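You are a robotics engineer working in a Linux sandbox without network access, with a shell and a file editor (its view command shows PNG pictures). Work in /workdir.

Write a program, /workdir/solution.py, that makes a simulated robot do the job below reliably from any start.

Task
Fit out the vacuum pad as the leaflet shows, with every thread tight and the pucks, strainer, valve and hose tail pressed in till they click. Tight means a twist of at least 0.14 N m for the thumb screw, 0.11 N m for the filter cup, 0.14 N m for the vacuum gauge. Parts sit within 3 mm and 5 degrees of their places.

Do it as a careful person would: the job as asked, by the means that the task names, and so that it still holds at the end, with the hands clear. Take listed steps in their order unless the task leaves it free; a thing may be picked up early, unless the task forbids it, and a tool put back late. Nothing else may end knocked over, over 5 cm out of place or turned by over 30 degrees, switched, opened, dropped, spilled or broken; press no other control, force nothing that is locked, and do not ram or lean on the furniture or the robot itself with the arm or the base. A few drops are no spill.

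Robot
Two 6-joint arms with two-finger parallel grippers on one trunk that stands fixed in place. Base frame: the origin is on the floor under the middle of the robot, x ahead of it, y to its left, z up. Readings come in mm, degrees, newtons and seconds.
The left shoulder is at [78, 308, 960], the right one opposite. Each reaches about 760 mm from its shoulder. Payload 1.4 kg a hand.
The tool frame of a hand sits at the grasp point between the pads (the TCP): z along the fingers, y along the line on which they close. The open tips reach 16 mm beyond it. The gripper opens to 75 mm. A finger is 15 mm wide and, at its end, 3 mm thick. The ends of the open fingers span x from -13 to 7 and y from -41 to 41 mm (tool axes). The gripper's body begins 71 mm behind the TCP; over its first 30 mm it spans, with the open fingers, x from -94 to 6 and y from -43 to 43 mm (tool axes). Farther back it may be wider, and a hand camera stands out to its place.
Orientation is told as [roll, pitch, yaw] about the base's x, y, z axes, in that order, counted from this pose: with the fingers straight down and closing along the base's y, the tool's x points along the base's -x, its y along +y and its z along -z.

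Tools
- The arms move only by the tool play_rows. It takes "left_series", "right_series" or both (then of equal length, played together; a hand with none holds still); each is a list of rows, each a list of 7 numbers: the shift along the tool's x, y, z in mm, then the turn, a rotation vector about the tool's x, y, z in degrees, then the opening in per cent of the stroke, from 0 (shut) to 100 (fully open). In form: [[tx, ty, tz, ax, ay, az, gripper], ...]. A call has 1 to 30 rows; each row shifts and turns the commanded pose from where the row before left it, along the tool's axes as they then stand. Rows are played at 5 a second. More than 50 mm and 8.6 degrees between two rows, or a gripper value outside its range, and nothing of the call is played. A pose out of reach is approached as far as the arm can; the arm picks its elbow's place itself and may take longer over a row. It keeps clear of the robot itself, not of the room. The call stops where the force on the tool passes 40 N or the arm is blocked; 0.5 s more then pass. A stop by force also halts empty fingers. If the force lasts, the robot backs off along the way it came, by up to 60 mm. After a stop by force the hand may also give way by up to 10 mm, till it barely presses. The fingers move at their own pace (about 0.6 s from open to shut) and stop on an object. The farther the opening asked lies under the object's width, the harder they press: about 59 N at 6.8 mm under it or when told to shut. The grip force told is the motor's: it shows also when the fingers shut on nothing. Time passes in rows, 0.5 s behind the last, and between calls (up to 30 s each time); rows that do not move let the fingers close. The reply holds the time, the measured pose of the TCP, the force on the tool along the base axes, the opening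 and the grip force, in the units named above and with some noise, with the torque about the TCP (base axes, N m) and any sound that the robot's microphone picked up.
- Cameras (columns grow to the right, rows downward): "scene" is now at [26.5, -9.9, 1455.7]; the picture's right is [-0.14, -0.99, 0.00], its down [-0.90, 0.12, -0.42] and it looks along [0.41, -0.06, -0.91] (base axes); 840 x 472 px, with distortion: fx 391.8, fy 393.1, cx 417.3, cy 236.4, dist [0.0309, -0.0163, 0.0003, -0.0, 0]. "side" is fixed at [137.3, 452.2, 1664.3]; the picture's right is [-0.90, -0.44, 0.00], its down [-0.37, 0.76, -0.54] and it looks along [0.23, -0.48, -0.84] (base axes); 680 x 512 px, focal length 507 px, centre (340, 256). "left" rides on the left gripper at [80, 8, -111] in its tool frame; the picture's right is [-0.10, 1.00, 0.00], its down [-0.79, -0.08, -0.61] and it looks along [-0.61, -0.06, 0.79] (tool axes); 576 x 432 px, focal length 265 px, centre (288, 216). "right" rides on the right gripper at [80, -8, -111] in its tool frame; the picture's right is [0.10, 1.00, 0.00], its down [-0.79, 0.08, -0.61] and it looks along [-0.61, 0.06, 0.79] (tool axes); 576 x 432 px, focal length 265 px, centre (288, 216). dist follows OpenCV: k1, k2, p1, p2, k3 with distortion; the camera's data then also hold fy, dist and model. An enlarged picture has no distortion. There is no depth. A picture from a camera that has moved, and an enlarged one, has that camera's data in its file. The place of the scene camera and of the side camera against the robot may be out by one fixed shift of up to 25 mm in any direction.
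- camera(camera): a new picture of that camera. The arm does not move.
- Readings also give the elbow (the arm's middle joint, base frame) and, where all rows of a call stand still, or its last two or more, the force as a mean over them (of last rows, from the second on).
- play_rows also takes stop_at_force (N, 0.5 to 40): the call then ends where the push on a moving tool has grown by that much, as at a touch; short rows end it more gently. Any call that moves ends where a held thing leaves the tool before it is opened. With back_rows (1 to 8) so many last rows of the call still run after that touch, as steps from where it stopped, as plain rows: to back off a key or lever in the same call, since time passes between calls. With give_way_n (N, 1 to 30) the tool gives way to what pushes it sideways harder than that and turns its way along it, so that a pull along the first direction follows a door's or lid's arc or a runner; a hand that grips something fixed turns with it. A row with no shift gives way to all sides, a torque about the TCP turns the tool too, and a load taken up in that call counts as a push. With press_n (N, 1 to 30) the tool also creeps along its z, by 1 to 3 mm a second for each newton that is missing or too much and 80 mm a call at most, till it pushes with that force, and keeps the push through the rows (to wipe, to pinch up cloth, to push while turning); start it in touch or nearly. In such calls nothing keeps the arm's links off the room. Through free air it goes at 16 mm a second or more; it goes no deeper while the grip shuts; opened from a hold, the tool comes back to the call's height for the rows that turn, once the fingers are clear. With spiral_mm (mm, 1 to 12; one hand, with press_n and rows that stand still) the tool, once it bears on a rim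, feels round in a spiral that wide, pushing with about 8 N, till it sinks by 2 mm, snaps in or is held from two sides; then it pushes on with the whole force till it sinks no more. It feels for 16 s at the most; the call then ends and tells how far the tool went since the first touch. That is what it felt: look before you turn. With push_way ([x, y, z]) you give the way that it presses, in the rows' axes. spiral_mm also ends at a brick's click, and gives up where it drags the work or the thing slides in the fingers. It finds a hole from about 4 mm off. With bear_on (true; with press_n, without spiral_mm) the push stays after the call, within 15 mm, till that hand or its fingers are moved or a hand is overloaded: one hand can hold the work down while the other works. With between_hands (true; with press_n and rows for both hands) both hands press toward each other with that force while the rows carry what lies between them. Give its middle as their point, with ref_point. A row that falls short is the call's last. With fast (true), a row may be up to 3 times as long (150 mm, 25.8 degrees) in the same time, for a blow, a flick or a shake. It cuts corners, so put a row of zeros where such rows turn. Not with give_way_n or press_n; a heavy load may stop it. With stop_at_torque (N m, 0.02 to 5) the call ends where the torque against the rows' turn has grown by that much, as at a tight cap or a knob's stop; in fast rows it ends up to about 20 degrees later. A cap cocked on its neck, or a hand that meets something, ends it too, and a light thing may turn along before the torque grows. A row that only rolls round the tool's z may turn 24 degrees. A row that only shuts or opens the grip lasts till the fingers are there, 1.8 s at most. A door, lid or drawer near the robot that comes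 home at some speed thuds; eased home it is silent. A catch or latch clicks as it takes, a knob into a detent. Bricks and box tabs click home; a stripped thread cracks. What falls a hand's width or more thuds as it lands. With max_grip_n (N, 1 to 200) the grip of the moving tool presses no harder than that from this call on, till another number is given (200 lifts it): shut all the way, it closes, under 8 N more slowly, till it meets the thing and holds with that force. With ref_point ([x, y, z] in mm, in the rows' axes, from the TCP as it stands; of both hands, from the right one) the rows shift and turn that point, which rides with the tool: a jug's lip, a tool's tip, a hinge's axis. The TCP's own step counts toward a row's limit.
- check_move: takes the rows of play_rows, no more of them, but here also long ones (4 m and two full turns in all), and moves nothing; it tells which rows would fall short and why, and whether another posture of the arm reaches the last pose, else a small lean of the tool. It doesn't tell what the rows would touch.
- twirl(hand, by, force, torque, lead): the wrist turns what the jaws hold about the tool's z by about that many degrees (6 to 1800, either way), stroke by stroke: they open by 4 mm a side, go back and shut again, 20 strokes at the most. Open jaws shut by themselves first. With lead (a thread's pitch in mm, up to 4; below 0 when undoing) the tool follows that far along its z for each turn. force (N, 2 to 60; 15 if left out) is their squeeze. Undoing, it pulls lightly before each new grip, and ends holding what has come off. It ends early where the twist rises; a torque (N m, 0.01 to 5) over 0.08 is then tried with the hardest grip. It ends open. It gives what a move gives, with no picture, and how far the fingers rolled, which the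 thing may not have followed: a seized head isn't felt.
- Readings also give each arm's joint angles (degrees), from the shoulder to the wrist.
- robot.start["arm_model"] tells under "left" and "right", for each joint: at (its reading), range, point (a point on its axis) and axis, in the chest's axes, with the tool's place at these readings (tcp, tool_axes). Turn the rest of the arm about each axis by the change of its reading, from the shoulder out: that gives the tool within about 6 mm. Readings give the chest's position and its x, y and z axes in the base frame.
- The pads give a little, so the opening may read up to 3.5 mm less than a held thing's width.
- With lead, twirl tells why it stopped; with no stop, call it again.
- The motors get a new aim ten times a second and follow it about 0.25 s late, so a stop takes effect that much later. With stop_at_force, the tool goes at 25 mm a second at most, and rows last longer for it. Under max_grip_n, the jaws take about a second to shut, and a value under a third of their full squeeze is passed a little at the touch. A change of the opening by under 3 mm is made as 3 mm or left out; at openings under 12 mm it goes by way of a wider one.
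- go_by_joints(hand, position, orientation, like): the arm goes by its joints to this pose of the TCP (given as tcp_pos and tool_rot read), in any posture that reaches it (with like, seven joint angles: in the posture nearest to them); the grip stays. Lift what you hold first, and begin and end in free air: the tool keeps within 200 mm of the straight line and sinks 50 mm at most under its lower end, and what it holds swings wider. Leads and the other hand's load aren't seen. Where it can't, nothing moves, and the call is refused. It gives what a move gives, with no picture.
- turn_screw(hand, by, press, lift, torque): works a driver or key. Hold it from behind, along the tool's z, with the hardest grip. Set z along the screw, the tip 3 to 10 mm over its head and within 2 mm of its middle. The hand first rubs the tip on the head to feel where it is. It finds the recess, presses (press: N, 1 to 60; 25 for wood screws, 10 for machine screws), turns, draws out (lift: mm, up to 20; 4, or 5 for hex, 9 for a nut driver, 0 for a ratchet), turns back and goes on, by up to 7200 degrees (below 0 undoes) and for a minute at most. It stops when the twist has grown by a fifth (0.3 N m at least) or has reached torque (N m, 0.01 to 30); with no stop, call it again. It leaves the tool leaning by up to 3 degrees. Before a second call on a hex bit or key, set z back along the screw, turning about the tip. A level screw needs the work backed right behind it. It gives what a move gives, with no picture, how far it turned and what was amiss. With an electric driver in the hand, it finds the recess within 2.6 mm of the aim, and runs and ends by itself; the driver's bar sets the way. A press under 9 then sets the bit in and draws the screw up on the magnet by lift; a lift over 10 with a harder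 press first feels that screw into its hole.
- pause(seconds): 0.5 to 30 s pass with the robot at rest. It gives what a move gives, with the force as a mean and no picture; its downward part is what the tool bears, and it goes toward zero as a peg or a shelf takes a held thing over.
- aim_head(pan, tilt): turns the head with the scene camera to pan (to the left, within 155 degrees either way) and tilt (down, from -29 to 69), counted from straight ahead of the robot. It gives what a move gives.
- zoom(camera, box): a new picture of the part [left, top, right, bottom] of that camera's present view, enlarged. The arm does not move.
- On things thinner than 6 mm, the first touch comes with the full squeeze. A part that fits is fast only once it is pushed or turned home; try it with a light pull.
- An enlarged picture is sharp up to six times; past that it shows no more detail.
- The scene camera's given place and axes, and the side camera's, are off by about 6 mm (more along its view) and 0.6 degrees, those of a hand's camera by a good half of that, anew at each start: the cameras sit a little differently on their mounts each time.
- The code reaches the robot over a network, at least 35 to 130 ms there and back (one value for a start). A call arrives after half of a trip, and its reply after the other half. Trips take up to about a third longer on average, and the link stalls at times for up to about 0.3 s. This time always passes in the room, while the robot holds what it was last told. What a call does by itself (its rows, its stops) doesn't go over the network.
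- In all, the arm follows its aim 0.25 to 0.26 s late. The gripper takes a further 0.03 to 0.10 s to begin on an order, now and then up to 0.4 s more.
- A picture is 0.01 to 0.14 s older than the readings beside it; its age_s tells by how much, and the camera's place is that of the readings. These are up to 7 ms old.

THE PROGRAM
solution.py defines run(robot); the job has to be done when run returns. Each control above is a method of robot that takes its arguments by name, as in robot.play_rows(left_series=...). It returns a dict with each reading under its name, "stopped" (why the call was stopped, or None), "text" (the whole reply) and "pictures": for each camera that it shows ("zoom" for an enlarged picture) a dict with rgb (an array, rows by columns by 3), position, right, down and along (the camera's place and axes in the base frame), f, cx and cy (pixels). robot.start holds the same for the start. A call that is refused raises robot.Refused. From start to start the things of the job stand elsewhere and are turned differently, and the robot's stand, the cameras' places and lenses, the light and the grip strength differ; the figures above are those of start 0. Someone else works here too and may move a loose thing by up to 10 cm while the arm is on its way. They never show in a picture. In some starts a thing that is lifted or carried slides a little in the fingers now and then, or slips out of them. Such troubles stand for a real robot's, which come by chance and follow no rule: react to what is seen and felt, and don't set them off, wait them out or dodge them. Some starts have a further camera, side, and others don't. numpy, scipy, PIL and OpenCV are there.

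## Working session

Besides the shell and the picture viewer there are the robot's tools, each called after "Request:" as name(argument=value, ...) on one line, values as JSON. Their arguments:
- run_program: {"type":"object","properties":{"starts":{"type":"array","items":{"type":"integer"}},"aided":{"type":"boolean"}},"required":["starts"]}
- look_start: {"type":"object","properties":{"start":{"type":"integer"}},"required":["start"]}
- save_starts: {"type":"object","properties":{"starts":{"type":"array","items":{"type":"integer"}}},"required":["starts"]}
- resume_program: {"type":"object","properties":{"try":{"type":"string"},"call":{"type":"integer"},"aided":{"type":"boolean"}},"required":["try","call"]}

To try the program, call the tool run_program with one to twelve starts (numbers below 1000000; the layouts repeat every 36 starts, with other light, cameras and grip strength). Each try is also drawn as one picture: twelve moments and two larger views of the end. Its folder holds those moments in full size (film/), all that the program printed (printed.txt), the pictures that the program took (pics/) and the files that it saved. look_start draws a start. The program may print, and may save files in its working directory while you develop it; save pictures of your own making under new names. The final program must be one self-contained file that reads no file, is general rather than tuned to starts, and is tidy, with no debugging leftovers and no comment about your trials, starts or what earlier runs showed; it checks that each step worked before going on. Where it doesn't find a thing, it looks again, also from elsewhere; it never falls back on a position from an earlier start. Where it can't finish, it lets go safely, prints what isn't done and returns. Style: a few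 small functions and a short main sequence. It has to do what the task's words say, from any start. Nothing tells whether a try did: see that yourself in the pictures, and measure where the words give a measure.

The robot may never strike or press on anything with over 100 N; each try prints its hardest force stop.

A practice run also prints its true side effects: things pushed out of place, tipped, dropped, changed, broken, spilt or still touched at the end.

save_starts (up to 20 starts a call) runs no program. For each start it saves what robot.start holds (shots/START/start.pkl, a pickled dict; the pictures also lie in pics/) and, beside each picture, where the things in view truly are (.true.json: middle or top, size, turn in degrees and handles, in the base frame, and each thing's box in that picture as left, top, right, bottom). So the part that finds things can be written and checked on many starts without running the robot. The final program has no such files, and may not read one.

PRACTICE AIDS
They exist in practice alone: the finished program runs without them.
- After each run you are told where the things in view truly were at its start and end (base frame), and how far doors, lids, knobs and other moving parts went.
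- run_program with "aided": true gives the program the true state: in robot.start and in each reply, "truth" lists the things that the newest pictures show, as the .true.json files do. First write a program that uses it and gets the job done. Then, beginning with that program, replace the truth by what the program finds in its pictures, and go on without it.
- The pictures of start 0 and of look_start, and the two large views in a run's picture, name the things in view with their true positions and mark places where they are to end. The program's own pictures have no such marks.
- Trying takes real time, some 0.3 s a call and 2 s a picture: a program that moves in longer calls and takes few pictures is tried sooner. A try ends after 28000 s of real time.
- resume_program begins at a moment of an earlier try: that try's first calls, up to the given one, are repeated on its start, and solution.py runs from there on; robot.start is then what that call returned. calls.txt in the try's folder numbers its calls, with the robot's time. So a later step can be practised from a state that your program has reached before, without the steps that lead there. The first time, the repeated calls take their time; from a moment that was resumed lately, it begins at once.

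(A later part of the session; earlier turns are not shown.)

```bash
cd /workdir; cat src/d_survey.py src/f_plan.py
```

```text
# ---------------------------------------------------------------- the table as the head camera sees it

PAD_HEIGHT, BOARD_HEIGHT = 37, 18
SHARP = 1500  # focal length (pixels) of the enlarged view of the table


def match_pad(view, middle, half, yaws, pitch):
    """Best (score, pose) of a flat pattern of the pad, a bright plate on a warm board, around a point."""
    corner, best = np.array([-118, -195, 0]), (-1, None)
    pattern = np.zeros((264 // pitch, 294 // pitch, 2), np.float32)
    pattern[12 // pitch:252 // pitch, 12 // pitch:282 // pitch] = 0, 0.7
    pattern[24 // pitch:207 // pitch, 120 // pitch:270 // pitch] = 0.8, 0
    grid = np.mgrid[-half:half:pitch, -half:half:pitch, :1].transpose(1, 2, 3, 0)[:, :, 0]
    for yaw in yaws:
        points = carry(pose(middle) @ turn(Z, yaw), grid)
        tone = tones(view, view.sample(view.project(points)))
        scores = cv2.matchTemplate(tone[..., :2].copy(), pattern, cv2.TM_CCOEFF_NORMED)
        if scores.max() > best[0]:
            best = scores.max(), pose(points[np.unravel_index(scores.argmax(), scores.shape)]) @ turn(Z, yaw) @ pose(-corner)
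    return best


def spot_pad(view, height=775):
    """A rough pose of the pad anywhere in the view."""
    _, T = match_pad(view, view.on_level(view.centre, height), 600, range(0, 360, 8), 6)
    yaws = rotvec(T)[2] + np.arange(-6, 7, 1.5)
    score, T = max((match_pad(view, T[:3, 3] + rise * Z, 280, yaws, 3) for rise in (-20, 0, 20)), key=lambda found: found[0])
    if score < 0.6:
        raise Trouble("the pad is not to be seen")
    return T


def plate_white(view, T):
    """The colour of the bare plate, which serves as white."""
    rgb = view.sample(view.project(carry(T, np.mgrid[-60:61:6, -48:49:6, :1].reshape(3, -1).T)))
    return np.median(rgb[rgb[:, 2] >= np.percentile(rgb[:, 2], 40)], 0)


def stitch(tiles, overview, focal):
    """One large view from enlarged pictures of a camera, evened out to the overview's exposure."""
    corners = np.vstack([(np.array([[0, 0], tile.size - 1]) - tile.centre) / tile.focal for tile in tiles]) * focal
    low, size = np.floor(corners.min(0)), np.ceil(np.ptp(corners, axis=0)).astype(int)
    total, count = np.zeros((size[1], size[0], 3), np.float32), np.full((size[1], size[0], 1), 1e-6, np.float32)
    for tile in tiles:
        probe = np.mgrid[20:tile.size[0] - 20:8, 20:tile.size[1] - 20:8].T.reshape(-1, 2)
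        gain = np.median((overview.sample(overview.project(tile.eye + 500 * tile.ray(probe))) + 1) / (tile.sample(probe) + 1), 0)
        warp = np.column_stack([np.eye(2) * focal / tile.focal, -low - tile.centre * focal / tile.focal])
        weight = np.outer(*(np.minimum(np.arange(n), np.arange(n)[::-1]).clip(0, 20) ** 2 for n in tile.size[::-1]))
        layer = cv2.warpAffine(np.dstack([tile.rgb * gain * weight[..., None], weight]).astype(np.float32), warp, tuple(size))
        total += layer[..., :3]
        count += layer[..., 3:]
    return View(total / count, overview.C, focal, -low, overview.white)


def attitudes(kind, heading=None, leaning=False):
    """The ways in which a kind of thing may lie, as rotations.

    A long one may be known to point along a heading, and a round one may be leaning on something."""
    def product(yaws, *tilts):
        yaws = yaws if heading is None else heading + np.arange(-4, 5, 2)
        return (turn(Z, yaws)[:, None] @ np.array(tilts)).reshape(-1, 4, 4)

    if kind == "manifold":
        return product(np.arange(0, 360, 6), np.eye(4), *turn(turn(Z, np.arange(0, 360, 45))[:, :3, 0], 13))
    if kind == "fence":
        return product(np.arange(0, 180, 4), np.eye(4), turn(X, 90), turn(X, -90))
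    if "strip" in kind:
        return product(np.arange(0, 180, 3), *turn(Y, [0, 14, -14, 30, -30]))
    return np.vstack([turn(Y, [0] if kind == "cup" else [0, 180]), product(np.arange(0, 360, 15), *turn(Y, PARTS[kind].rests))]
                     + [product(np.arange(0, 360, 24), *turn(Y, [20, 38, 68, 112, 135, 158]))] * leaning)


def peaks(image, size, least):
    """Pixels at which the blurred image peaks, the highest first and at least size apart."""
    small = cv2.GaussianBlur(cv2.resize(image, None, fx=0.25, fy=0.25, interpolation=cv2.INTER_AREA), (0, 0), size / 12)
    while small.max() > least:
        row, column = np.unravel_index(small.argmax(), small.shape)
        yield np.array([column, row]) * 4 + 1.5
        cv2.circle(small, (int(column), int(row)), int(size / 2), 0, -1)


FLAT = (10, 10, 0.3, 0.05, 0.05, 3)  # how far a thing that stands flat on the table may be out


def find_fixture(view, kind, place, others):
    """A board or the leaflet near the place where it belongs."""
    poses = (pose(place + np.outer([-60, 0, 60], X))[:, None] @ turn(Z, np.arange(-6, 7, 2))).reshape(-1, 4, 4)
    rough = locate(view, kind, poses, 70, others, FLAT)
    return refine(view, rough, others, 10, (0, 0, 1.5), 0, FLAT)


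def follow_flat(view, thing, others):
    """The pad or a board located again; it may have been slid over the table."""
    near = refine(view, thing, others, 8, (0, 0, 1), 0, FLAT)
    far = refine(view, thing, others, 45 if near.quality > 0.55 else 110, (0, 0, 12), 0, FLAT)
    return max(near, refine(view, far, others, 8, (0, 0, 1), 0, FLAT), key=lambda seen: seen.score)


def clue_maps(view, scale):
    """For each clue to a part, from 0 to 1 how much each pixel shows it; scale in pixels to a millimetre."""
    tone, gain = tones(view), np.float32([50, 120, 400])
    small = cv2.resize(tone, None, fx=0.25 / scale, fy=0.25 / scale, interpolation=cv2.INTER_AREA)
    around = cv2.medianBlur(np.clip(small * gain + 128, 0, 255).astype(np.uint8), 21)
    bright, warm, green = np.moveaxis(tone - cv2.resize((around - np.float32(128)) / gain, tuple(view.size)), -1, 0)
    return {"whiter": np.clip((bright - warm / 2 - 0.2) / 0.3, 0, 1) * (tone[..., 1] < 0.33),
            "greener": np.clip((green - warm / 5) / 0.09, 0, 1) * (abs(bright) < 0.6),
            **{material: likeness(tone, material) for material in ("brass", "beech", "blue", "red", "black", "bronze")}}


def resting_poses(kind, point, relief, eye, heading=None):
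    """The poses in which a part may rest on the relief if the eye sees its middle at the point."""
    shape = SHAPES[kind]
    poses = relief.sink(pose(point) @ attitudes(kind, heading) @ pose(-shape.middle), shape.skin, eye)
    if "strip" in kind:
        borne = relief.bears(poses, shape.skin)
        poses = poses[borne] if borne.any() else poses
    if shape.corners[:, 2].min() > -8:
        return poses
    in_holder = relief.sink(poses[:1], shape.skin[shape.skin[:, 2] >= 0], eye)
    if kind == "fence":
        return np.vstack([poses, relief.sink(poses[::3], shape.skin[shape.skin[:, 2] >= 0], eye)])
    return np.vstack([in_holder, poses[1:]]) if norm(relief.holes - in_holder[0, :3, 3], axis=1).min() < 4 else poses


RESTING = (4, 4, 0.8, 0.6, 0.6, 10)  # how far a part may be from a pose in which it rests


def convincing(seen, leniency):
    """Whether a match in a close view is good enough; the gauge's thin bezel never matches as well as the others."""
    return seen.quality > (0.45 if seen.kind == "gauge" else 0.56) - leniency and seen.shown > 1.5 * seen.shape.radius


def recognise(view, thing, others, relief):
    """How a part lies, by a close view; it is taken to rest on the relief unless the view clearly says otherwise."""
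    kind, shape, heading = thing.kind, thing.shape, None
    if shape.radius > 40:
        free = search(view, thing, others, 20, 10)
        heading = np.degrees(np.arctan2(free.T[1, 0], free.T[0, 0]))
    else:
        poses = np.vstack([pose(thing.middle()) @ attitudes(kind, leaning=True) @ pose(-shape.middle), thing.T[None]])
        poses = (pose(np.outer([-6, 6], unit(thing.middle() - view.eye)))[:, None] @ poses).reshape(-1, 4, 4)
        free = refine(view, locate(view, kind, poses, 20, others, keep=6), others, 3, 8, 8, (8, 6))
    plain = locate(view, kind, resting_poses(kind, free.middle(), relief, view.eye, heading), shape.radius / 5, others, RESTING, 5)
    guesses = []
    if shape.radius < 40:
        guesses = [plain, locate(view, kind, pose(free.middle()) @ attitudes(kind) @ pose(-shape.middle), 3, others, (4, 4, 4, 1, 1, 8))]
    for resting in [free] if guesses else [free, plain, thing]:
        for radius in 12, 4:
            resting = refine(view, Thing(kind, relief.rest(resting)), others, radius, (0, 0, 2), 1.5, RESTING)
        guesses.append(resting)
    resting = max(guesses, key=lambda seen: seen.quality + 0.04 * (seen is plain))
    note(" rest/free", resting.quality, free.quality, angle_between(free.T[:3, 2], Z), free.middle() - resting.middle())  # DEBUG
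    buried = relief.depth(carry(free.T, shape.skin[shape.skin[:, 2] > -7])).max()
    return resting if resting.quality > free.quality - 0.09 - max(buried - 2, 0) / 40 else free


def find_part(view, kind, clue, ground, relief, taken, doubted):
    """The best candidate for a part where a view shows its clue, or None; the relief is that of the ground."""
    shape, best = SHAPES[kind], None
    size = PARTS[kind].patch * view.scale(view.on_level(view.size / 2, relief.table))
    for _ in range(8):
        pixel = next(peaks(clue, size, 0.08), None)
        if pixel is None or best and best.quality > PARTS[kind].sure:
            break
        point = view.on_level(pixel, relief.table + 20)
        if shape.radius > 40:
            anchor, radius = (np.array([-28, 0, 30]), 16) if kind == "manifold" else (shape.middle, 0.8 * shape.radius)
            point = locate(view, kind, pose(point) @ attitudes(kind) @ pose(-anchor), radius, keep=5, taken=taken).middle()
        thing = locate(view, kind, resting_poses(kind, point, relief, view.eye), 14, ground, (3, 4), 4, taken)
        doubts = sum(norm(other.middle() - thing.middle()) < 15 for other in doubted)
        thing.quality *= 0.85 ** doubts
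        best = thing if best is None or thing.quality > best.quality else best
        clue = cv2.circle(clue * ~cover(view, [thing], 3), pixel.astype(int).tolist(), int(size), 0, -1)
    return best


# ---------------------------------------------------------------- choosing grasps

HOVER = 45  # how far above a grasp the hand arrives and leaves
RESTAGE = 10  # the cost of setting a part down to take it anew, on the scale of the costs below
ROOM_COSTS = np.array([np.inf, 9, 5, 2.5, 1, 0])
SPINS, HALF_TURNS = turn(Z, np.arange(0, 360, 15)), turn(np.vstack([np.zeros(3), Z, X, Y]), 180)
ROUND = {  # heights and widths at which the fingers may close on the round parts, the best first
    "puck": [(4, 20), (-6, 6)], "strainer": [(4, 19), (-5, 11)], "screw": [(26, 22), (8, 13)], "gauge": [(21, 42)],
    "hose tail": [(7, 15), (25, 8.4)], "valve": [(23, 20), (8, 16)], "cartridge": [(17, 18)], "cup": [(28, 36)],
}
Grasp = collections.namedtuple("Grasp", "cost effort hand tool width opening")
Push = collections.namedtuple("Push", "cost hand tool shift")
Grips = collections.namedtuple("Grips", "T width cost")  # tool poses in a part's frame


def symmetries(kind):
    if kind == "cartridge":
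        return np.vstack([SPINS, SPINS @ about(12 * Z, turn(X, 180))])
    return SPINS if kind in ROUND else HALF_TURNS[:{"manifold": 1, "fence": 2}.get(kind, 4)]


def waists(kind):
    """Where the fingers may close on a part: a frame whose y is their way, the width, a cost, the pitches about y."""
    shape, around, above = SHAPES[kind], np.arange(-180, 180, 10), np.arange(-50, 51, 10)
    if kind in ROUND:
        return ([(pose(height * Z), width, rank, around) for rank, (height, width) in enumerate(ROUND[kind])]
                + [(T, np.ptp(shape.corners[:, 2]), 5, [90]) for T in pose(shape.middle) @ turn(X, [90, -90])])
    if kind == "manifold":
        return [(pose([x, 0, 18]) @ T, 36, abs(x) / 15, above) for x in (-32, -20, 18, 30) for T in HALF_TURNS[:2]]
    if kind == "fence":
        return [(pose([x, 0, 27]), 16, abs(x) / 20, above) for x in range(-50, 51, 25)]
    places = shape.radius * np.array([-0.6, -0.3, 0, 0.3, 0.6])
    return [(pose(x * X) @ turn(X, roll) @ pose(3.5 * Z), width, abs(x) / 15, above)
            for x in places for roll, width in ((0, 12), (90, 13))]


@functools.cache
def grips_for(kind):
    """The grips on a part in which the fingers touch nothing of it but the waist."""
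    found, profile = [], np.array(FINGER[::-1]).T
    for (frame, width, cost, pitches), (depth, risk), aside in itertools.product(
            waists(kind), ((2, 3), (4, 1), (7, 0.2), (11, 0)), (-3, 0, 3)):
        for T in frame @ turn(Y, pitches) @ pose(axes=DOWN) @ pose([aside, 0, depth - 16]):
            x, y, z = carry(inv(T), SHAPES[kind].skin).T
            if not ((z < 18) & (x < 8) & (x > np.interp(z, *profile[:2]) - 2) & (abs(y) > width / 2 + 0.5)).any():
                found.append((T, width, cost + risk + abs(aside) / 3))
    return Grips(*map(np.array, zip(*found)))


def hover(tools, height=HOVER):
    """Tool poses drawn back upward in the plane of the fingers."""
    across = tools[..., :3, 1]
    return pose(height * unit(Z - across * across[..., 2:])) @ tools


def tool_costs(hand, tools, widths, relief):
    """How awkward each tool pose is with the fingers at these widths; infinite where it can't be taken."""
    margin = np.minimum(hand.reach(tools)[1], hand.reach(hover(tools))[1] + 2)
    points, fine = hand_skin(*widths), np.flatnonzero(margin > 1)
    fine = fine[relief.room(tools[fine], points[ConvexHull(points).vertices[::2]]) > 0]
    costs = np.full(len(tools), np.inf)
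    costs[fine] = ROOM_COSTS[relief.room(tools[fine], points)] + 14 / (margin[fine] + 1)
    return costs + (angle_between(tools[:, :3, 2], -Z) / 25) ** 2


def ways(hand, kind, grips, places, relief, slack, slant=0.36):
    """For each place of a part and each grip, the cost and the tool pose of the best way to have it there.

    The fingers open by slack, and their way may be out of level by slant."""
    held = symmetries(kind)[:, None] @ grips.T
    rise = np.tensordot(places[:, 2, :3], held[..., :3, 1:3], (1, 2))
    place, spin, grip = np.nonzero((abs(rise[..., 0]) < slant) & (rise[..., 1] < -0.3) & np.isfinite(grips.cost))
    costs = np.full(rise.shape[:3], np.inf)
    for width in np.unique(grips.width[grip]):
        index = tuple(column[grips.width[grip] == width] for column in (place, spin, grip))
        tools = places[index[0]] @ held[index[1:]]
        costs[index] = tool_costs(hand, tools, (width, width + slack), relief) + 8 * abs(tools[:, 2, 1])
    return costs.min(1), lambda place, grip: places[place] @ held[costs[place, :, grip].argmin(), grip]


def levelled(thing):
    """A part's pose; a round one is spun about its axis until its y is level."""
    if thing.kind not in ROUND:
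        return thing.T
    x, y, z = thing.T[:3, 2]
    return pose(thing.T[:3, 3]) @ turn(Z, np.degrees(np.arctan2(y, x))) @ turn(Y, np.degrees(np.arccos(min(z, 1))))


def lay_downs(kind):
    """Ways to set a part down: its attitude as the fingers open, the one it comes to rest in, and how far that is."""
    if "strip" in kind:
        return [(turn(X, roll), turn(X, rest), abs(roll - rest)) for roll, rest in ((0, 0), (30, 0), (-30, 0), (90, 90))]
    if kind not in ROUND:
        return [(np.eye(4), np.eye(4), 0)]
    rests = PARTS[kind].rests + [0] * (kind in ("cartridge", "cup"))
    return [(turn(Y, tilt), turn(Y, rest), abs(tilt - rest)) for rest in rests for tilt in {0, rest, rest + 12}]


TIP_SIDES = np.array([side for z, half, back in ((14, 3.3, -8), (7, 4.3, -14), (-6, 6.1, -26)) for side in (
    ([0, 0.99, 0.14], [0, half, z]), ([0, -0.99, 0.14], [0, -half, z]), (X, [6, 0, z]), ([-0.73, 0, 0.68], [back, 0, z]))])


def behind(thing, heading, random, count=2500):
    """Tool poses with a side of the shut fingers just behind a part, to push it along the heading, and how ill each does."""
    attitudes = turn(random.normal(0, 38, (count, 3)) * [1, 1, 0]) @ turn(Z, random.uniform(0, 360, count)) @ pose(axes=DOWN)
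    normals, spots = np.moveaxis(TIP_SIDES[random.integers(len(TIP_SIDES), size=count)], 1, 0)
    x, y, z = carry(attitudes, normals[:, None])[:, 0].T
    askew = random.uniform(-20, 20, count)
    attitudes = turn(Z, np.degrees(np.arctan2(heading[1], heading[0]) - np.arctan2(y, x)) + askew) @ attitudes
    points = carry(thing.T, thing.shape.skin) - thing.middle()
    points = points[abs(points @ np.cross(Z, heading)) < 6]
    ahead = carry(attitudes, normals[:, None])[:, 0] @ points.T
    weights = np.exp(ahead.min(1, keepdims=True) - ahead)
    touch = thing.middle() + weights @ points / weights.sum(1, keepdims=True)
    fine = (z < 0.2) & (z > -0.93) & (attitudes[:, 2, 2] < -0.25)
    return (pose(touch - 7 * heading) @ attitudes @ pose(-spots))[fine], (4 * z ** 2 + (askew / 15) ** 2 + (spots[:, 2] > 10))[fine]


class Route:
    """The ways of a part to its goal, straight or by way of a free spot where it is taken anew."""

    def __init__(self, hands, kind, goal, relief, spots):
        self.hands, self.kind, self.goal, self.relief, self.spots = hands, kind, goal, relief, spots

    def straight(self, hand, grips):
        """For each grip the cost of ending at the goal, and a function that gives the tool pose there."""
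        if self.goal is None:
            return np.full(len(grips.T), np.inf), None
        costs, tool = ways(hand, self.kind, grips, self.goal[None], self.relief, 7, 0.1)
        slant = angle_between(grips.T[:, :3, 2], -Z)
        grazing = angle_between(grips.T[:, :3, :3] @ hand.mount[:3, 3], Z) * (self.kind not in ("cartridge", "long strip", "short strip"))
        costs = costs[0] + (np.minimum(slant, 180 - slant) / 22) ** 2 + (np.maximum(grazing - 60, 0) / 12) ** 2
        return costs, lambda grip: tool(0, grip)

    def stops(self):
        """Poses in which the part may be set down, those it then rests in, and the cost of going on from there."""
        shape, grips, downs, rests, costs = SHAPES[self.kind], grips_for(self.kind), [], [], []
        moves = (pose(self.spots)[:, None] @ turn(Z, np.arange(0, 360, 30))).reshape(-1, 4, 4)
        for *attitude, fall in lay_downs(self.kind):
            down, rest = (moves @ pose(-carry(T, shape.middle) * [1, 1, 0] - carry(T, shape.corners)[:, 2].min() * Z) @ T
                          for T in attitude)
            ground = self.relief.under(carry(rest, shape.skin)) - moves[:, None, 2, 3:]
            flat = (ground[..., -1].max(1) < 2) & ((ground[..., 0] > -2).mean(1) > 0.8)
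            clearance = 1 + fall / 7 * ("strip" in self.kind)
            downs.append(pose(clearance * Z) @ down[flat]), rests.append(rest[flat]), costs.append(np.full(flat.sum(), fall / 6))
        downs, rests, costs = map(np.concatenate, (downs, rests, costs))
        unique, index = np.unique(rests.round(3), axis=0, return_inverse=True)
        onward = 3 * RESTAGE + angle_between(unique[:, :3, 2], Z) / 8 + norm(abs(unique[:, :2, 3]) - [370, 300], axis=1) / 40
        for hand in self.hands:
            ending = grips.cost + self.straight(hand, grips)[0]
            best = np.argsort(ending)[:90]
            wanted = Grips(grips.T[best], grips.width[best], ending[best])
            onward = np.minimum(onward, (ways(hand, self.kind, wanted, unique, self.relief, 12)[0] + wanted.cost).min(1))
        return downs, rests, RESTAGE + costs + onward[index.ravel()]

    def by_stop(self, hand, grips):
        """For each grip the cost of the way by a stop, and a function that gives the tool pose and the rest there."""
        downs, rests, onward = self.stops
        costs, tool = ways(hand, self.kind, grips, downs, self.relief, 7, 0.9 if "strip" in self.kind else 0.36)
        costs = costs + onward[:, None]
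        return costs.min(0, initial=np.inf), lambda grip: (tool(costs[:, grip].argmin(), grip), rests[costs[:, grip].argmin()])

    def grasp(self, thing, relief, random):
        """The best way to take a part up: its cost, the hand, the tool pose, the width and the opening; or None."""
        grips, place, starts = grips_for(self.kind), levelled(thing)[None], []
        for hand, slack in itertools.product(self.hands, (16, 7)):
            costs, tool = ways(hand, self.kind, grips, place, relief, slack)
            starts.append((hand, slack, costs[0] + grips.cost + 20 / slack + random.uniform(0, 0.6, len(grips.T)), tool))
        onward = {hand: self.straight(hand, grips)[0] for hand in self.hands}
        least = {hand: np.min([costs for other, _, costs, _ in starts if other is hand], 0) for hand in self.hands}
        direct = min((least[hand] + onward[hand]).min() for hand in self.hands)
        for hand in self.hands:
            if least[hand].min() + RESTAGE + 8 < direct:
                best = np.argsort(least[hand] + 100 * np.maximum(least[hand] - least[hand].min() - 14, 0))[:120]
                wanted = Grips(grips.T[best], grips.width[best], least[hand][best])
                onward[hand][best] = np.minimum(onward[hand][best], self.by_stop(hand, wanted)[0])
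        hand, slack, costs, tool = min(starts, key=lambda start: (start[2] + onward[start[0]]).min())
        grip = (costs + onward[hand]).argmin()
        cost, width = costs[grip] + onward[hand][grip], grips.width[grip]
        return Grasp(cost, costs[grip], hand, tool(0, grip), width, width + slack) if np.isfinite(cost) else None

    def prospects(self, thing, shifts):
        """Roughly what it would cost to take a part, were it moved by each of the shifts."""
        grips = grips_for(self.kind)
        some = Grips(*(column[::len(grips.T) // 130 + 1] for column in grips))
        places = pose(shifts) @ levelled(thing)
        costs = [40 + abs(norm((thing.middle() + shifts - arm_base(hand.side))[:, :2], axis=1) - 370) / 4 for hand in self.hands]
        for hand in self.hands:
            onward = some.cost + np.minimum(self.straight(hand, some)[0], RESTAGE)
            costs.append((ways(hand, self.kind, some, places, self.relief, 16)[0] + onward).min(1))
        return np.min(costs, 0)

    def push(self, thing, relief, bounds, random):
        """The best way to shove a part over level ground, within bounds, to where it is easier to take; or None."""
        points, middle = carry(thing.T, thing.shape.skin), thing.middle()
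        shifts = SPINS[:, None, :3, 0] * np.arange(5, 221, 5)[:, None]
        free = self.relief.depth(points + shifts[:, :, None]).max(-1) < max(self.relief.depth(points).max(), 0) + 1.5
        free &= abs(self.relief.under(middle + shifts)[..., 0] - self.relief.under(middle)[0]) < 7
        free &= ((middle + shifts >= np.minimum(bounds[0], middle)) & (middle + shifts <= np.maximum(bounds[1], middle))).all(-1)
        shifts, free = shifts[:, 3::4], free.cumprod(1)[:, 3::4] > 0
        hopes, best = np.full(free.shape, np.inf), Push(np.inf, None, None, None)
        hopes[free] = self.prospects(thing, shifts[free]) + norm(shifts[free], axis=1) / 30
        for k in np.argsort(hopes.min(1)):
            if hopes[k].min() + 1 > best.cost:
                break
            tools, flaws = behind(thing, unit(shifts[k, 0]), random)
            for hand in self.hands:
                costs = tool_costs(hand, tools, [0], relief)
                for shift, hope in zip(shifts[k, free[k]], hopes[k]):
                    fine = np.isfinite(costs)
                    costs[fine] = np.maximum(costs[fine], tool_costs(hand, pose(shift) @ tools[fine], [0], self.relief))
                    pick = (costs + flaws).argmin()
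                    if hope + (costs + flaws)[pick] / 2 < best.cost:
                        best = Push(hope + (costs + flaws)[pick] / 2, hand, tools[pick], shift)
        return best if best.hand else None
```

```bash
cd /workdir; cat src/g_bench.py src/i_main.py
```

```text
# ---------------------------------------------------------------- what the robot knows of the table

TABLE_EDGE = 200  # how far the table reaches from the middle of the boards toward the robot


class Bench:
    """The things on the table, in a frame that is tied to the head camera and levelled by the pad."""

    def __init__(self, robot):
        self.link, self.random = Link(robot), np.random.default_rng(0)
        self.hands = [Hand(self.link, name) for name in SIDES]
        self.pad, self.loose, self.fitted, self.doubted = None, [], [], []
        self.upset = False  # whether the table has to be surveyed anew
        self.failures = self.misses = 0  # how often the present step has failed, and how often by a missed grip

    def open(self, pan, tilt):
        """Find the pad, the boards, the leaflet and the parts with the head turned so."""
        for hand in self.hands:
            hand.park()
        self.link.call("aim_head", pan=pan, tilt=tilt)
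        self.head = view_of(self.link.call("camera", camera="scene")["pictures"]["scene"])
        overview, view = self.photograph()
        levelling = about(view.eye, swing(self.pad.T[:3, 2], Z))
        self.head.C = overview.C = view.C = levelling @ view.C
        self.pad.T = levelling @ self.pad.T
        self.table = self.pad.T[2, 3] - PAD_HEIGHT
        middle = self.pad.middle() * [1, 1, 0] + self.table * Z
        self.boards = [find_fixture(view, f"{name} board", middle - 285 * side * Y, [self.pad]) for name, side in SIDES.items()]
        self.homes = [board.T for board in self.boards]
        self.centre = np.mean(self.homes, 0)[:3, 3]
        self.leaflet = find_fixture(overview, "leaflet", self.centre + 185 * X, [self.pad])
        self.bounds = self.centre + [[40 - TABLE_EDGE, -520, -99], [300, 520, 99]]  # where a part is safe on the table
        self.view, self.overview = view, overview  # DEBUG
        self.find_parts(view)

    def things(self, *left_out):
        every = [self.pad, *self.boards, self.leaflet, *self.loose, *self.fitted]
        return [thing for thing in every if thing not in left_out and all(thing is not hand.held for hand in self.hands)]

    def relief(self, *left_out):
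        return Relief(self.things(*left_out), self.table)

    def host(self, kind):
        return next(thing for thing in [self.pad, *self.fitted] if thing.kind == kind)

    def move_work(self, move):
        """Move the pad with all that is fitted to it."""
        for thing in self.pad, *self.fitted:
            thing.T = move @ thing.T

    def photograph(self):
        """An overview and a sharp view of the table from the head camera; also finds the pad in them."""
        head = self.head

        def enlarged(pixel, width):
            return view_of(self.link.zoom("scene", np.array(pixel), width, head.size), head.C)

        overview = enlarged(head.centre, head.size[0])
        if self.pad is None:
            self.pad = Thing("pad", spot_pad(overview))
            self.corners = head.project(self.pad.middle() + list(itertools.product((-260, 400), (-560, 560), [-18])))
        low, high = np.maximum(self.corners.min(0), 0), np.minimum(self.corners.max(0), head.size)
        extent = head.size * head.focal / SHARP
        counts = np.ceil((high - low - 8) / (extent - 8)).astype(int)
        middles = itertools.product(*map(np.linspace, low + extent / 2, high - extent / 2, counts))
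        view = stitch([enlarged(middle, extent[0]) for middle in middles], overview, SHARP)
        view.white = overview.white = plate_white(view, self.pad.T)
        if hasattr(self, "table"):
            pad = follow_flat(view, self.pad, self.fitted)
        else:
            pad = refine(view, self.pad, (), 14, (0.5, 0.5, 2), 16, (10, 1))
            pad = refine(view, pad, (), 4, (0.2, 0.2, 0.5), 4, (10, 1))
        self.move_work(pad.T @ inv(self.pad.T))
        return overview, view

    def survey(self):
        """Bring the places of all things up to date with the head camera."""
        for hand in self.hands:
            hand.park(self.relief())
        _, view = self.photograph()
        for board in self.boards:
            board.T = follow_flat(view, board, [self.pad]).T
        ground, known, self.loose = [self.pad, *self.boards, *self.fitted], self.loose, []
        for thing in known:
            seen = locate(view, thing.kind, thing.T[None], 6, ground, (2, 2), 1, self.loose)
            if seen.quality > PARTS[thing.kind].sure - 0.06:
                self.loose.append(thing if norm(seen.middle() - thing.middle()) < 4 else seen)
        self.find_parts(view)
        self.view = view  # DEBUG
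        shot("survey", view, self.things(self.leaflet))  # DEBUG

    def find_parts(self, view, hidden=(), strictness=0):
        """Look in a view for the parts that are neither fitted nor known to lie somewhere."""
        ground = [self.pad, *self.boards]
        relief = Relief(ground + self.fitted, self.table)
        points = view.on_level(np.mgrid[:view.size[0], :view.size[1]].T, self.table + 5) - self.centre
        free = (points[..., 0] > 5 - TABLE_EDGE) & (points[..., 0] < 330) & (abs(points[..., 1]) < 560)
        free &= ~cover(view, [self.leaflet, *hidden], 5) & (cv2.erode(view.rgb.max(2), np.ones((9, 9))) > 0)
        maps = clue_maps(view, view.scale(view.on_level(view.size / 2, self.table)))
        maps["whiter"] *= ~cover(view, [Thing("plate", self.pad.T)], 2)
        for kind, part in PARTS.items():
            for _ in range(part.count - sum(thing.kind == kind for thing in self.loose + self.fitted)):
                taken = self.loose + self.fitted
                clue = sum(maps[name] for name in part.clues) * (free & ~cover(view, taken, 2))
                thing = find_part(view, kind, clue, ground, relief, taken, [other for other in self.doubted if other.kind == kind])
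                if thing and thing.quality > strictness * part.sure:
                    self.loose.append(thing)
                    note("found", kind, thing.quality, thing.middle() - self.table * Z, angle_between(thing.T[:3, 2], Z))  # DEBUG

    def scout(self, kind):
        """Look for a part all over the table with the hands' cameras."""
        self.loose = [thing for thing in self.loose if thing.kind != kind or thing.quality > PARTS[kind].sure]
        for y, x in itertools.product((-420, -220, 0, 220, 420), (-110, 100)):
            if any(thing.kind == kind for thing in self.loose):
                return
            point = self.centre + [x, y, 10]
            hand = self.nearest_hand(point)
            self.find_parts(self.visit(hand, point, 100), hand.fingers(), 1)
        raise Trouble(f"no {kind} is to be seen")

    def spots(self, relief, keep_out=0):
        """A few free, level places within easy reach, at least keep_out to the side of the pad's middle."""
        grid = np.mgrid[self.centre[0] - TABLE_EDGE + 60:560:20, -560:561:20, :1].reshape(3, -1).T
        disc = np.vstack([radius * SPINS[:, :3, 0] for radius in (0, 12, 24, 36)])
        heights = relief.under(grid[:, None] + disc)
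        grid[:, 2] = heights[:, 0, 0]
        level = (heights[..., -1].max(1) - heights[..., 0].min(1) < 2) & (grid[:, 2] < self.table + PAD_HEIGHT + 2)
        grid = grid[level & (abs(grid[:, 1] - self.pad.middle()[1]) >= keep_out) & (abs(grid[:, 1] - self.centre[1]) < 520)]
        chosen = []
        for aim in itertools.product((330, 430), (-430, -280, -130, 130, 280, 430), [0]):
            chosen += [norm((grid - aim)[:, :2], axis=1).argmin()] if len(grid) else []
        return grid[np.unique(chosen).astype(int)]

    def route(self, kind, goal, *left_out, keep_out=0):
        relief = self.relief(*left_out)
        return Route(self.hands, kind, goal, relief, self.spots(relief, keep_out))

    def nearest_hand(self, point):
        return min(self.hands, key=lambda hand: norm(point - arm_base(hand.side)))

    def outlooks(self, hand, point, distances, lean, relief):
        """Some tool poses from which the hand's camera sees the point."""
        random, n = self.random, 6000
        leans = turn(random.uniform(-lean, lean, (n, 3)) * [1, 1, 0]) @ turn(Z, random.uniform(-180, 180, n))
        ahead = carry(hand.mount, random.uniform(*distances, (n, 1)) * unit(np.array([0, -0.3, 1])))
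        poses = pose(point) @ leans @ pose(axes=DOWN) @ pose(-ahead)
        poses = poses[hand.reach(poses)[1] > 8][:800]
        return poses[relief.room(pose([10, 0, -25]) @ poses, hand_skin(75)) == len(Relief.MARGINS)]

    def tour(self, hand, point, count, relief):
        """Outlooks on a point that are as unlike each other as may be, in a handy order."""
        poses = self.outlooks(hand, point, (190, 270), 32, relief)
        if len(poses) < count:
            return poses
        q = hand.reach(poses)[0] * [2, 1, 1, 1, 1.5, 0.6]
        chosen = [abs(hand.reach(poses)[0] - hand.joints()).max(1).argmin()]
        while len(chosen) < count:
            chosen.append(np.min([norm(q - q[k], axis=1) for k in chosen], 0).argmax())
        for k in range(1, count):
            chosen[k:] = sorted(chosen[k:], key=lambda other: abs(q[other] - q[chosen[k - 1]]).max())
        return poses[chosen]

    def calibrate(self, hand, board):
        """Learn the arm's errors from its camera's views of the pad and of the board on its side."""
        relief = Relief(self.things(), self.table + 85)
        for _ in range(3):
            hand.forget()
            misses = []
            for fixture, count in (self.pad, 8), (board, 3):
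                for target in self.tour(hand, fixture.middle() + 15 * Z, count, relief):
                    hand.travel(target, relief)
                    view, seen = hand.look(), Thing(fixture.kind, fixture.T)
                    if len(hand.sightings) < 4:
                        view.white = plate_white(view, self.pad.T)
                        seen = search(view, seen, hand.fingers(), 55)
                    seen = refine(view, seen, hand.fingers(), 18, 3, 8, (10, 10))
                    misses.append(norm(seen.middle() - fixture.middle()))
                    if seen.quality > 0.6 and (len(hand.sightings) < 4 or misses[-1] < 12):
                        hand.learn(view, fixture.T @ inv(seen.T) @ view.C)
                        if fixture is self.pad:
                            hand.white = 350 * unit(plate_white(view, seen.T))
            note("calibrated", hand.name, np.array(misses), len(hand.sightings), hand.errors[12:18], (hand.lens.project(carry(hand.mount @ inv(hand.camera_mount()), FINGER_ENDS)) - [dark_peak(hand.lens, p) for p in hand.lens.project(FINGER_ENDS)]).ravel())  # DEBUG
            if len(hand.sightings) > 6 and np.median(misses[4:]) < 5:
                return hand.park(relief)
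        raise Trouble(f"the {hand.name} hand's camera does not make out the pad")

    def use(self, hand):
        """Get the other arm out of the way."""
        for other in self.hands:
            if other is not hand and not other.parked:
                other.park(self.relief())

    def visit(self, hand, point, radius):
        """A close view of what lies within a radius of a point, from as steeply above as the hand can get."""
        relief = self.relief()
        poses = self.outlooks(hand, point, 150 + radius + np.array([0, 40]), 55, relief)
        if not len(poses):
            raise Trouble(f"the place is out of the {hand.name} hand's sight")
        slant = angle_between((poses @ hand.mount)[:, :3, 3] - point, Z)
        way = abs(hand.reach(poses)[0] - hand.joints()).max(1) / (6 + 30 * self.failures)
        self.use(hand)
        hand.travel(poses[(abs(slant - 30).clip(4) + way).argmin()], relief, 60)
        return hand.look(point, radius + 28)

    def around(self, hand, thing):
        """What may hide a thing from the hand's camera."""
        near = [other for other in self.things(thing, self.leaflet)
                if norm(other.middle() - thing.middle()) < other.shape.radius + thing.shape.radius + 15]
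        return hand.fingers() + near

    def confirm(self, thing, seen):
        """Take over the pose in which a loose part was seen, or give the part up as lost."""
        note(" seen", thing.kind, seen.quality, seen.shown / seen.shape.radius, seen.middle() - thing.middle(), angle_between(seen.T[:3, 2], Z))  # DEBUG
        if not convincing(seen, min(0.02 * self.failures, 0.1)):
            self.loose.remove(thing)
            self.doubted.append(thing)
            raise Trouble(f"the {thing.kind} is not where it was")
        twins = seen.T @ turn(X, [0, 90] if "strip" in thing.kind else [0])
        thing.T, thing.quality = max(twins, key=lambda T: abs(T[:3, 2] @ thing.T[:3, 2])), seen.quality

    def inspect(self, hand, thing):
        """Make out from close by how a loose part lies."""
        view = self.visit(hand, thing.middle(), thing.shape.radius)
        seen = recognise(view, thing, self.around(hand, thing), self.relief(thing))
        shot("inspect", view, [seen], thing=thing, others=self.around(hand, thing), head=self.view)  # DEBUG
        self.confirm(thing, seen)

    def sight_held(self, hand, view):
        """Correct where the held part sits in the fingers, between which it may have turned or slid."""
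        held, tool = hand.held, hand.pose()

        def located(pitches, play):
            poses = tool @ about(12 * Z, turn(Y, pitches)) @ hand.hold
            return locate(view, held.kind, poses, 4, hand.fingers(), (1.5, 0.4, 1.5, 0.05, play, 0.2), 2, axes=tool[:3, :3])

        kept, turned = located([0], 0.6), located([0, 5, -5, 10, -10, 17, -17, 25, -25, 34, -34, 44, -44], 5)
        seen = turned if turned.quality > kept.quality + 0.04 else kept
        note(" held", seen.quality, gap(hand.hold, inv(tool) @ seen.T))  # DEBUG
        if seen.quality > 0.4:
            held.T, hand.hold = seen.T, inv(tool) @ seen.T

    def sight_work(self, hand, kind, point, half=80):
        """A view of a point of the work, in which its pad or manifold and any held part are located again."""
        view, host = hand.look(point, half), self.host(kind)
        others = hand.fingers() + [thing for thing in (*self.fitted, hand.held) if thing and thing is not host]
        for radius, least in (10, 0.55), (30, 0.62), (5, 0.45):
            seen = refine(view, host, others, radius, (0, 0, radius / 12), 0, (3, 3, 1.5, 0.3, 0.3, 0.7))
            note(" work", kind, seen.quality, gap(host.T, seen.T))  # DEBUG
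            if seen.quality > least:
                self.move_work(seen.T @ inv(host.T))
                break
        else:
            shot("lost work", view, [seen], others=others)  # DEBUG
            if not self.failures:
                raise Trouble(f"the {kind} is not where it was")
        if hand.held:
            self.sight_held(hand, view)
            shot("aim", view, [host, hand.held], others=others)  # DEBUG
        return view


# ---------------------------------------------------------------- the job

def leaflet_steps():
    """The seats in the leaflet's order; the long strips come again, as the short ones may have nudged them."""
    longs = [Seat("long strip", "pad", (0, 60 * way, 1.5), 0, lay_in, bed_home, yaw=90 - 90 * way) for way in (1, -1)]
    shorts = [Seat("short strip", "pad", (75 * way, 0, 1.5), 0, lay_in, bed_home, yaw=-90 * way) for way in (1, -1)]
    return [
        Seat("manifold", "pad", (0, -109, -17), 0, slide_in, rest_home),
        *(Seat("screw", "manifold", (x, -36, 6), 14, peck_in, screw_home) for x in (40, -40)),
        *(Seat("puck", "pad", (x, y, 0), 9, peck_in, click_home) for x, y in PUCK_HOLES),
        Seat("strainer", "pad", (0, 0, 0), 9, peck_in, click_home),
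        *longs, *shorts, *longs,
        Seat("fence", "pad", (114, 0, -17), 12, peck_in, press_home, yaw=90),
        Seat("cartridge", "manifold", (-28, 0, 30), 11, peck_in, press_home),
        Seat("cup", "manifold", (-28, 0, 24), 30, peck_in, screw_home),
        Seat("gauge", "manifold", (22, 0, 26.2), 8.8, peck_in, screw_home),
        Seat("hose tail", "manifold", (-67, 0, 24), 11, peck_in, click_home),
        Seat("valve", "manifold", (66.5, 0, 24), 11, peck_in, click_home),
    ]


def fit_part(bench, seat):
    """Bring a part onto its seat, unless it is there already, and make it fast."""
    clear_away(bench, [thing for thing in bench.loose if thing.kind != seat.kind and not free_run(bench, thing, -12)])
    for thing in list(bench.loose):
        off = gap(seat.pose(bench) @ symmetries(seat.kind), thing.T)
        if thing.kind == seat.kind and not (seat.thing or seat.redo) and (abs(off) < [3, 3, seat.ready, 6, 6, 9]).all(1).any():
            adopt(bench, seat, thing)
    if seat.thing is None:
        seat.redo = False
        hand = fetch(bench, seat)
        bench.link.clicked = False
        seat.put(bench, hand, seat)
        adopt(bench, seat, let_go(hand))
    else:
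        hand = bench.nearest_hand(seat.thing.middle())
        bench.visit(hand, seat.thing.middle(), seat.thing.shape.radius)
    behold(bench, hand, seat)
    seat.fasten(bench, seat)
    seat.thing.T = seat.thing.T if seat.kind == "manifold" else seat.pose(bench)
    bench.link.clicked = False


def stand_back(bench):
    """Lay down what a hand still holds and get the hands clear."""
    for hand in bench.hands:
        if hand.held and abs(hand.reading("grip_width") - hand.width) < 4:
            lift(hand)
            set_down(bench, hand, bench.route(hand.held.kind, None, keep_out=200))
        elif not hand.parked:
            hand.width = min(hand.reading("grip_width"), 60)
            let_go(hand)
    for hand in bench.hands:
        hand.park(bench.relief())


def persist(bench, action, *arguments, tries=10):
    """Do something, looking anew and trying again after trouble; returns the last trouble if it can't be done."""
    bench.misses = 0
    for bench.failures in range(tries):
        try:
            if bench.upset:
                stand_back(bench)
                bench.survey()
            bench.upset = False
            return action(bench, *arguments)
        except (Trouble, ValueError, IndexError) as trouble:
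            bench.upset, last = not isinstance(trouble, Misfit), trouble
            note("TROUBLE", trouble, bench.link.reply["time"])  # DEBUG
            if not isinstance(trouble, Trouble): note(__import__("traceback").format_exc())  # DEBUG
    return last


def get_ready(robot):
    """Find the work, with the head turned further ways if need be, and tie both arms to it; None if that fails."""
    for pan, tilt in (0, 56), (0, 48), (20, 56), (-20, 56):
        bench = Bench(robot)
        try:
            bench.open(pan, tilt)
            for hand, board in zip(bench.hands, bench.boards):
                bench.calibrate(hand, board)
            return bench
        except Trouble as trouble:
            print(f"Looking again: {trouble}")


def run(robot):
    bench, seats = get_ready(robot), leaflet_steps()
    if bench is None:
        return print("Not done: the work could not be made out, so nothing is fitted")
    persist(bench, clear_way)
    persist(bench, draw_near, tries=3)
    for number, seat in enumerate(seats):
        note("=====", number, seat.kind, bench.link.reply["time"])  # DEBUG
        trouble = persist(bench, fit_part, seat)
        if trouble:
            print(f"Not done, because {trouble}:", ", ".join(left.kind for left in dict.fromkeys(seats[number:])))
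            break
    persist(bench, stand_back, tries=3)
```

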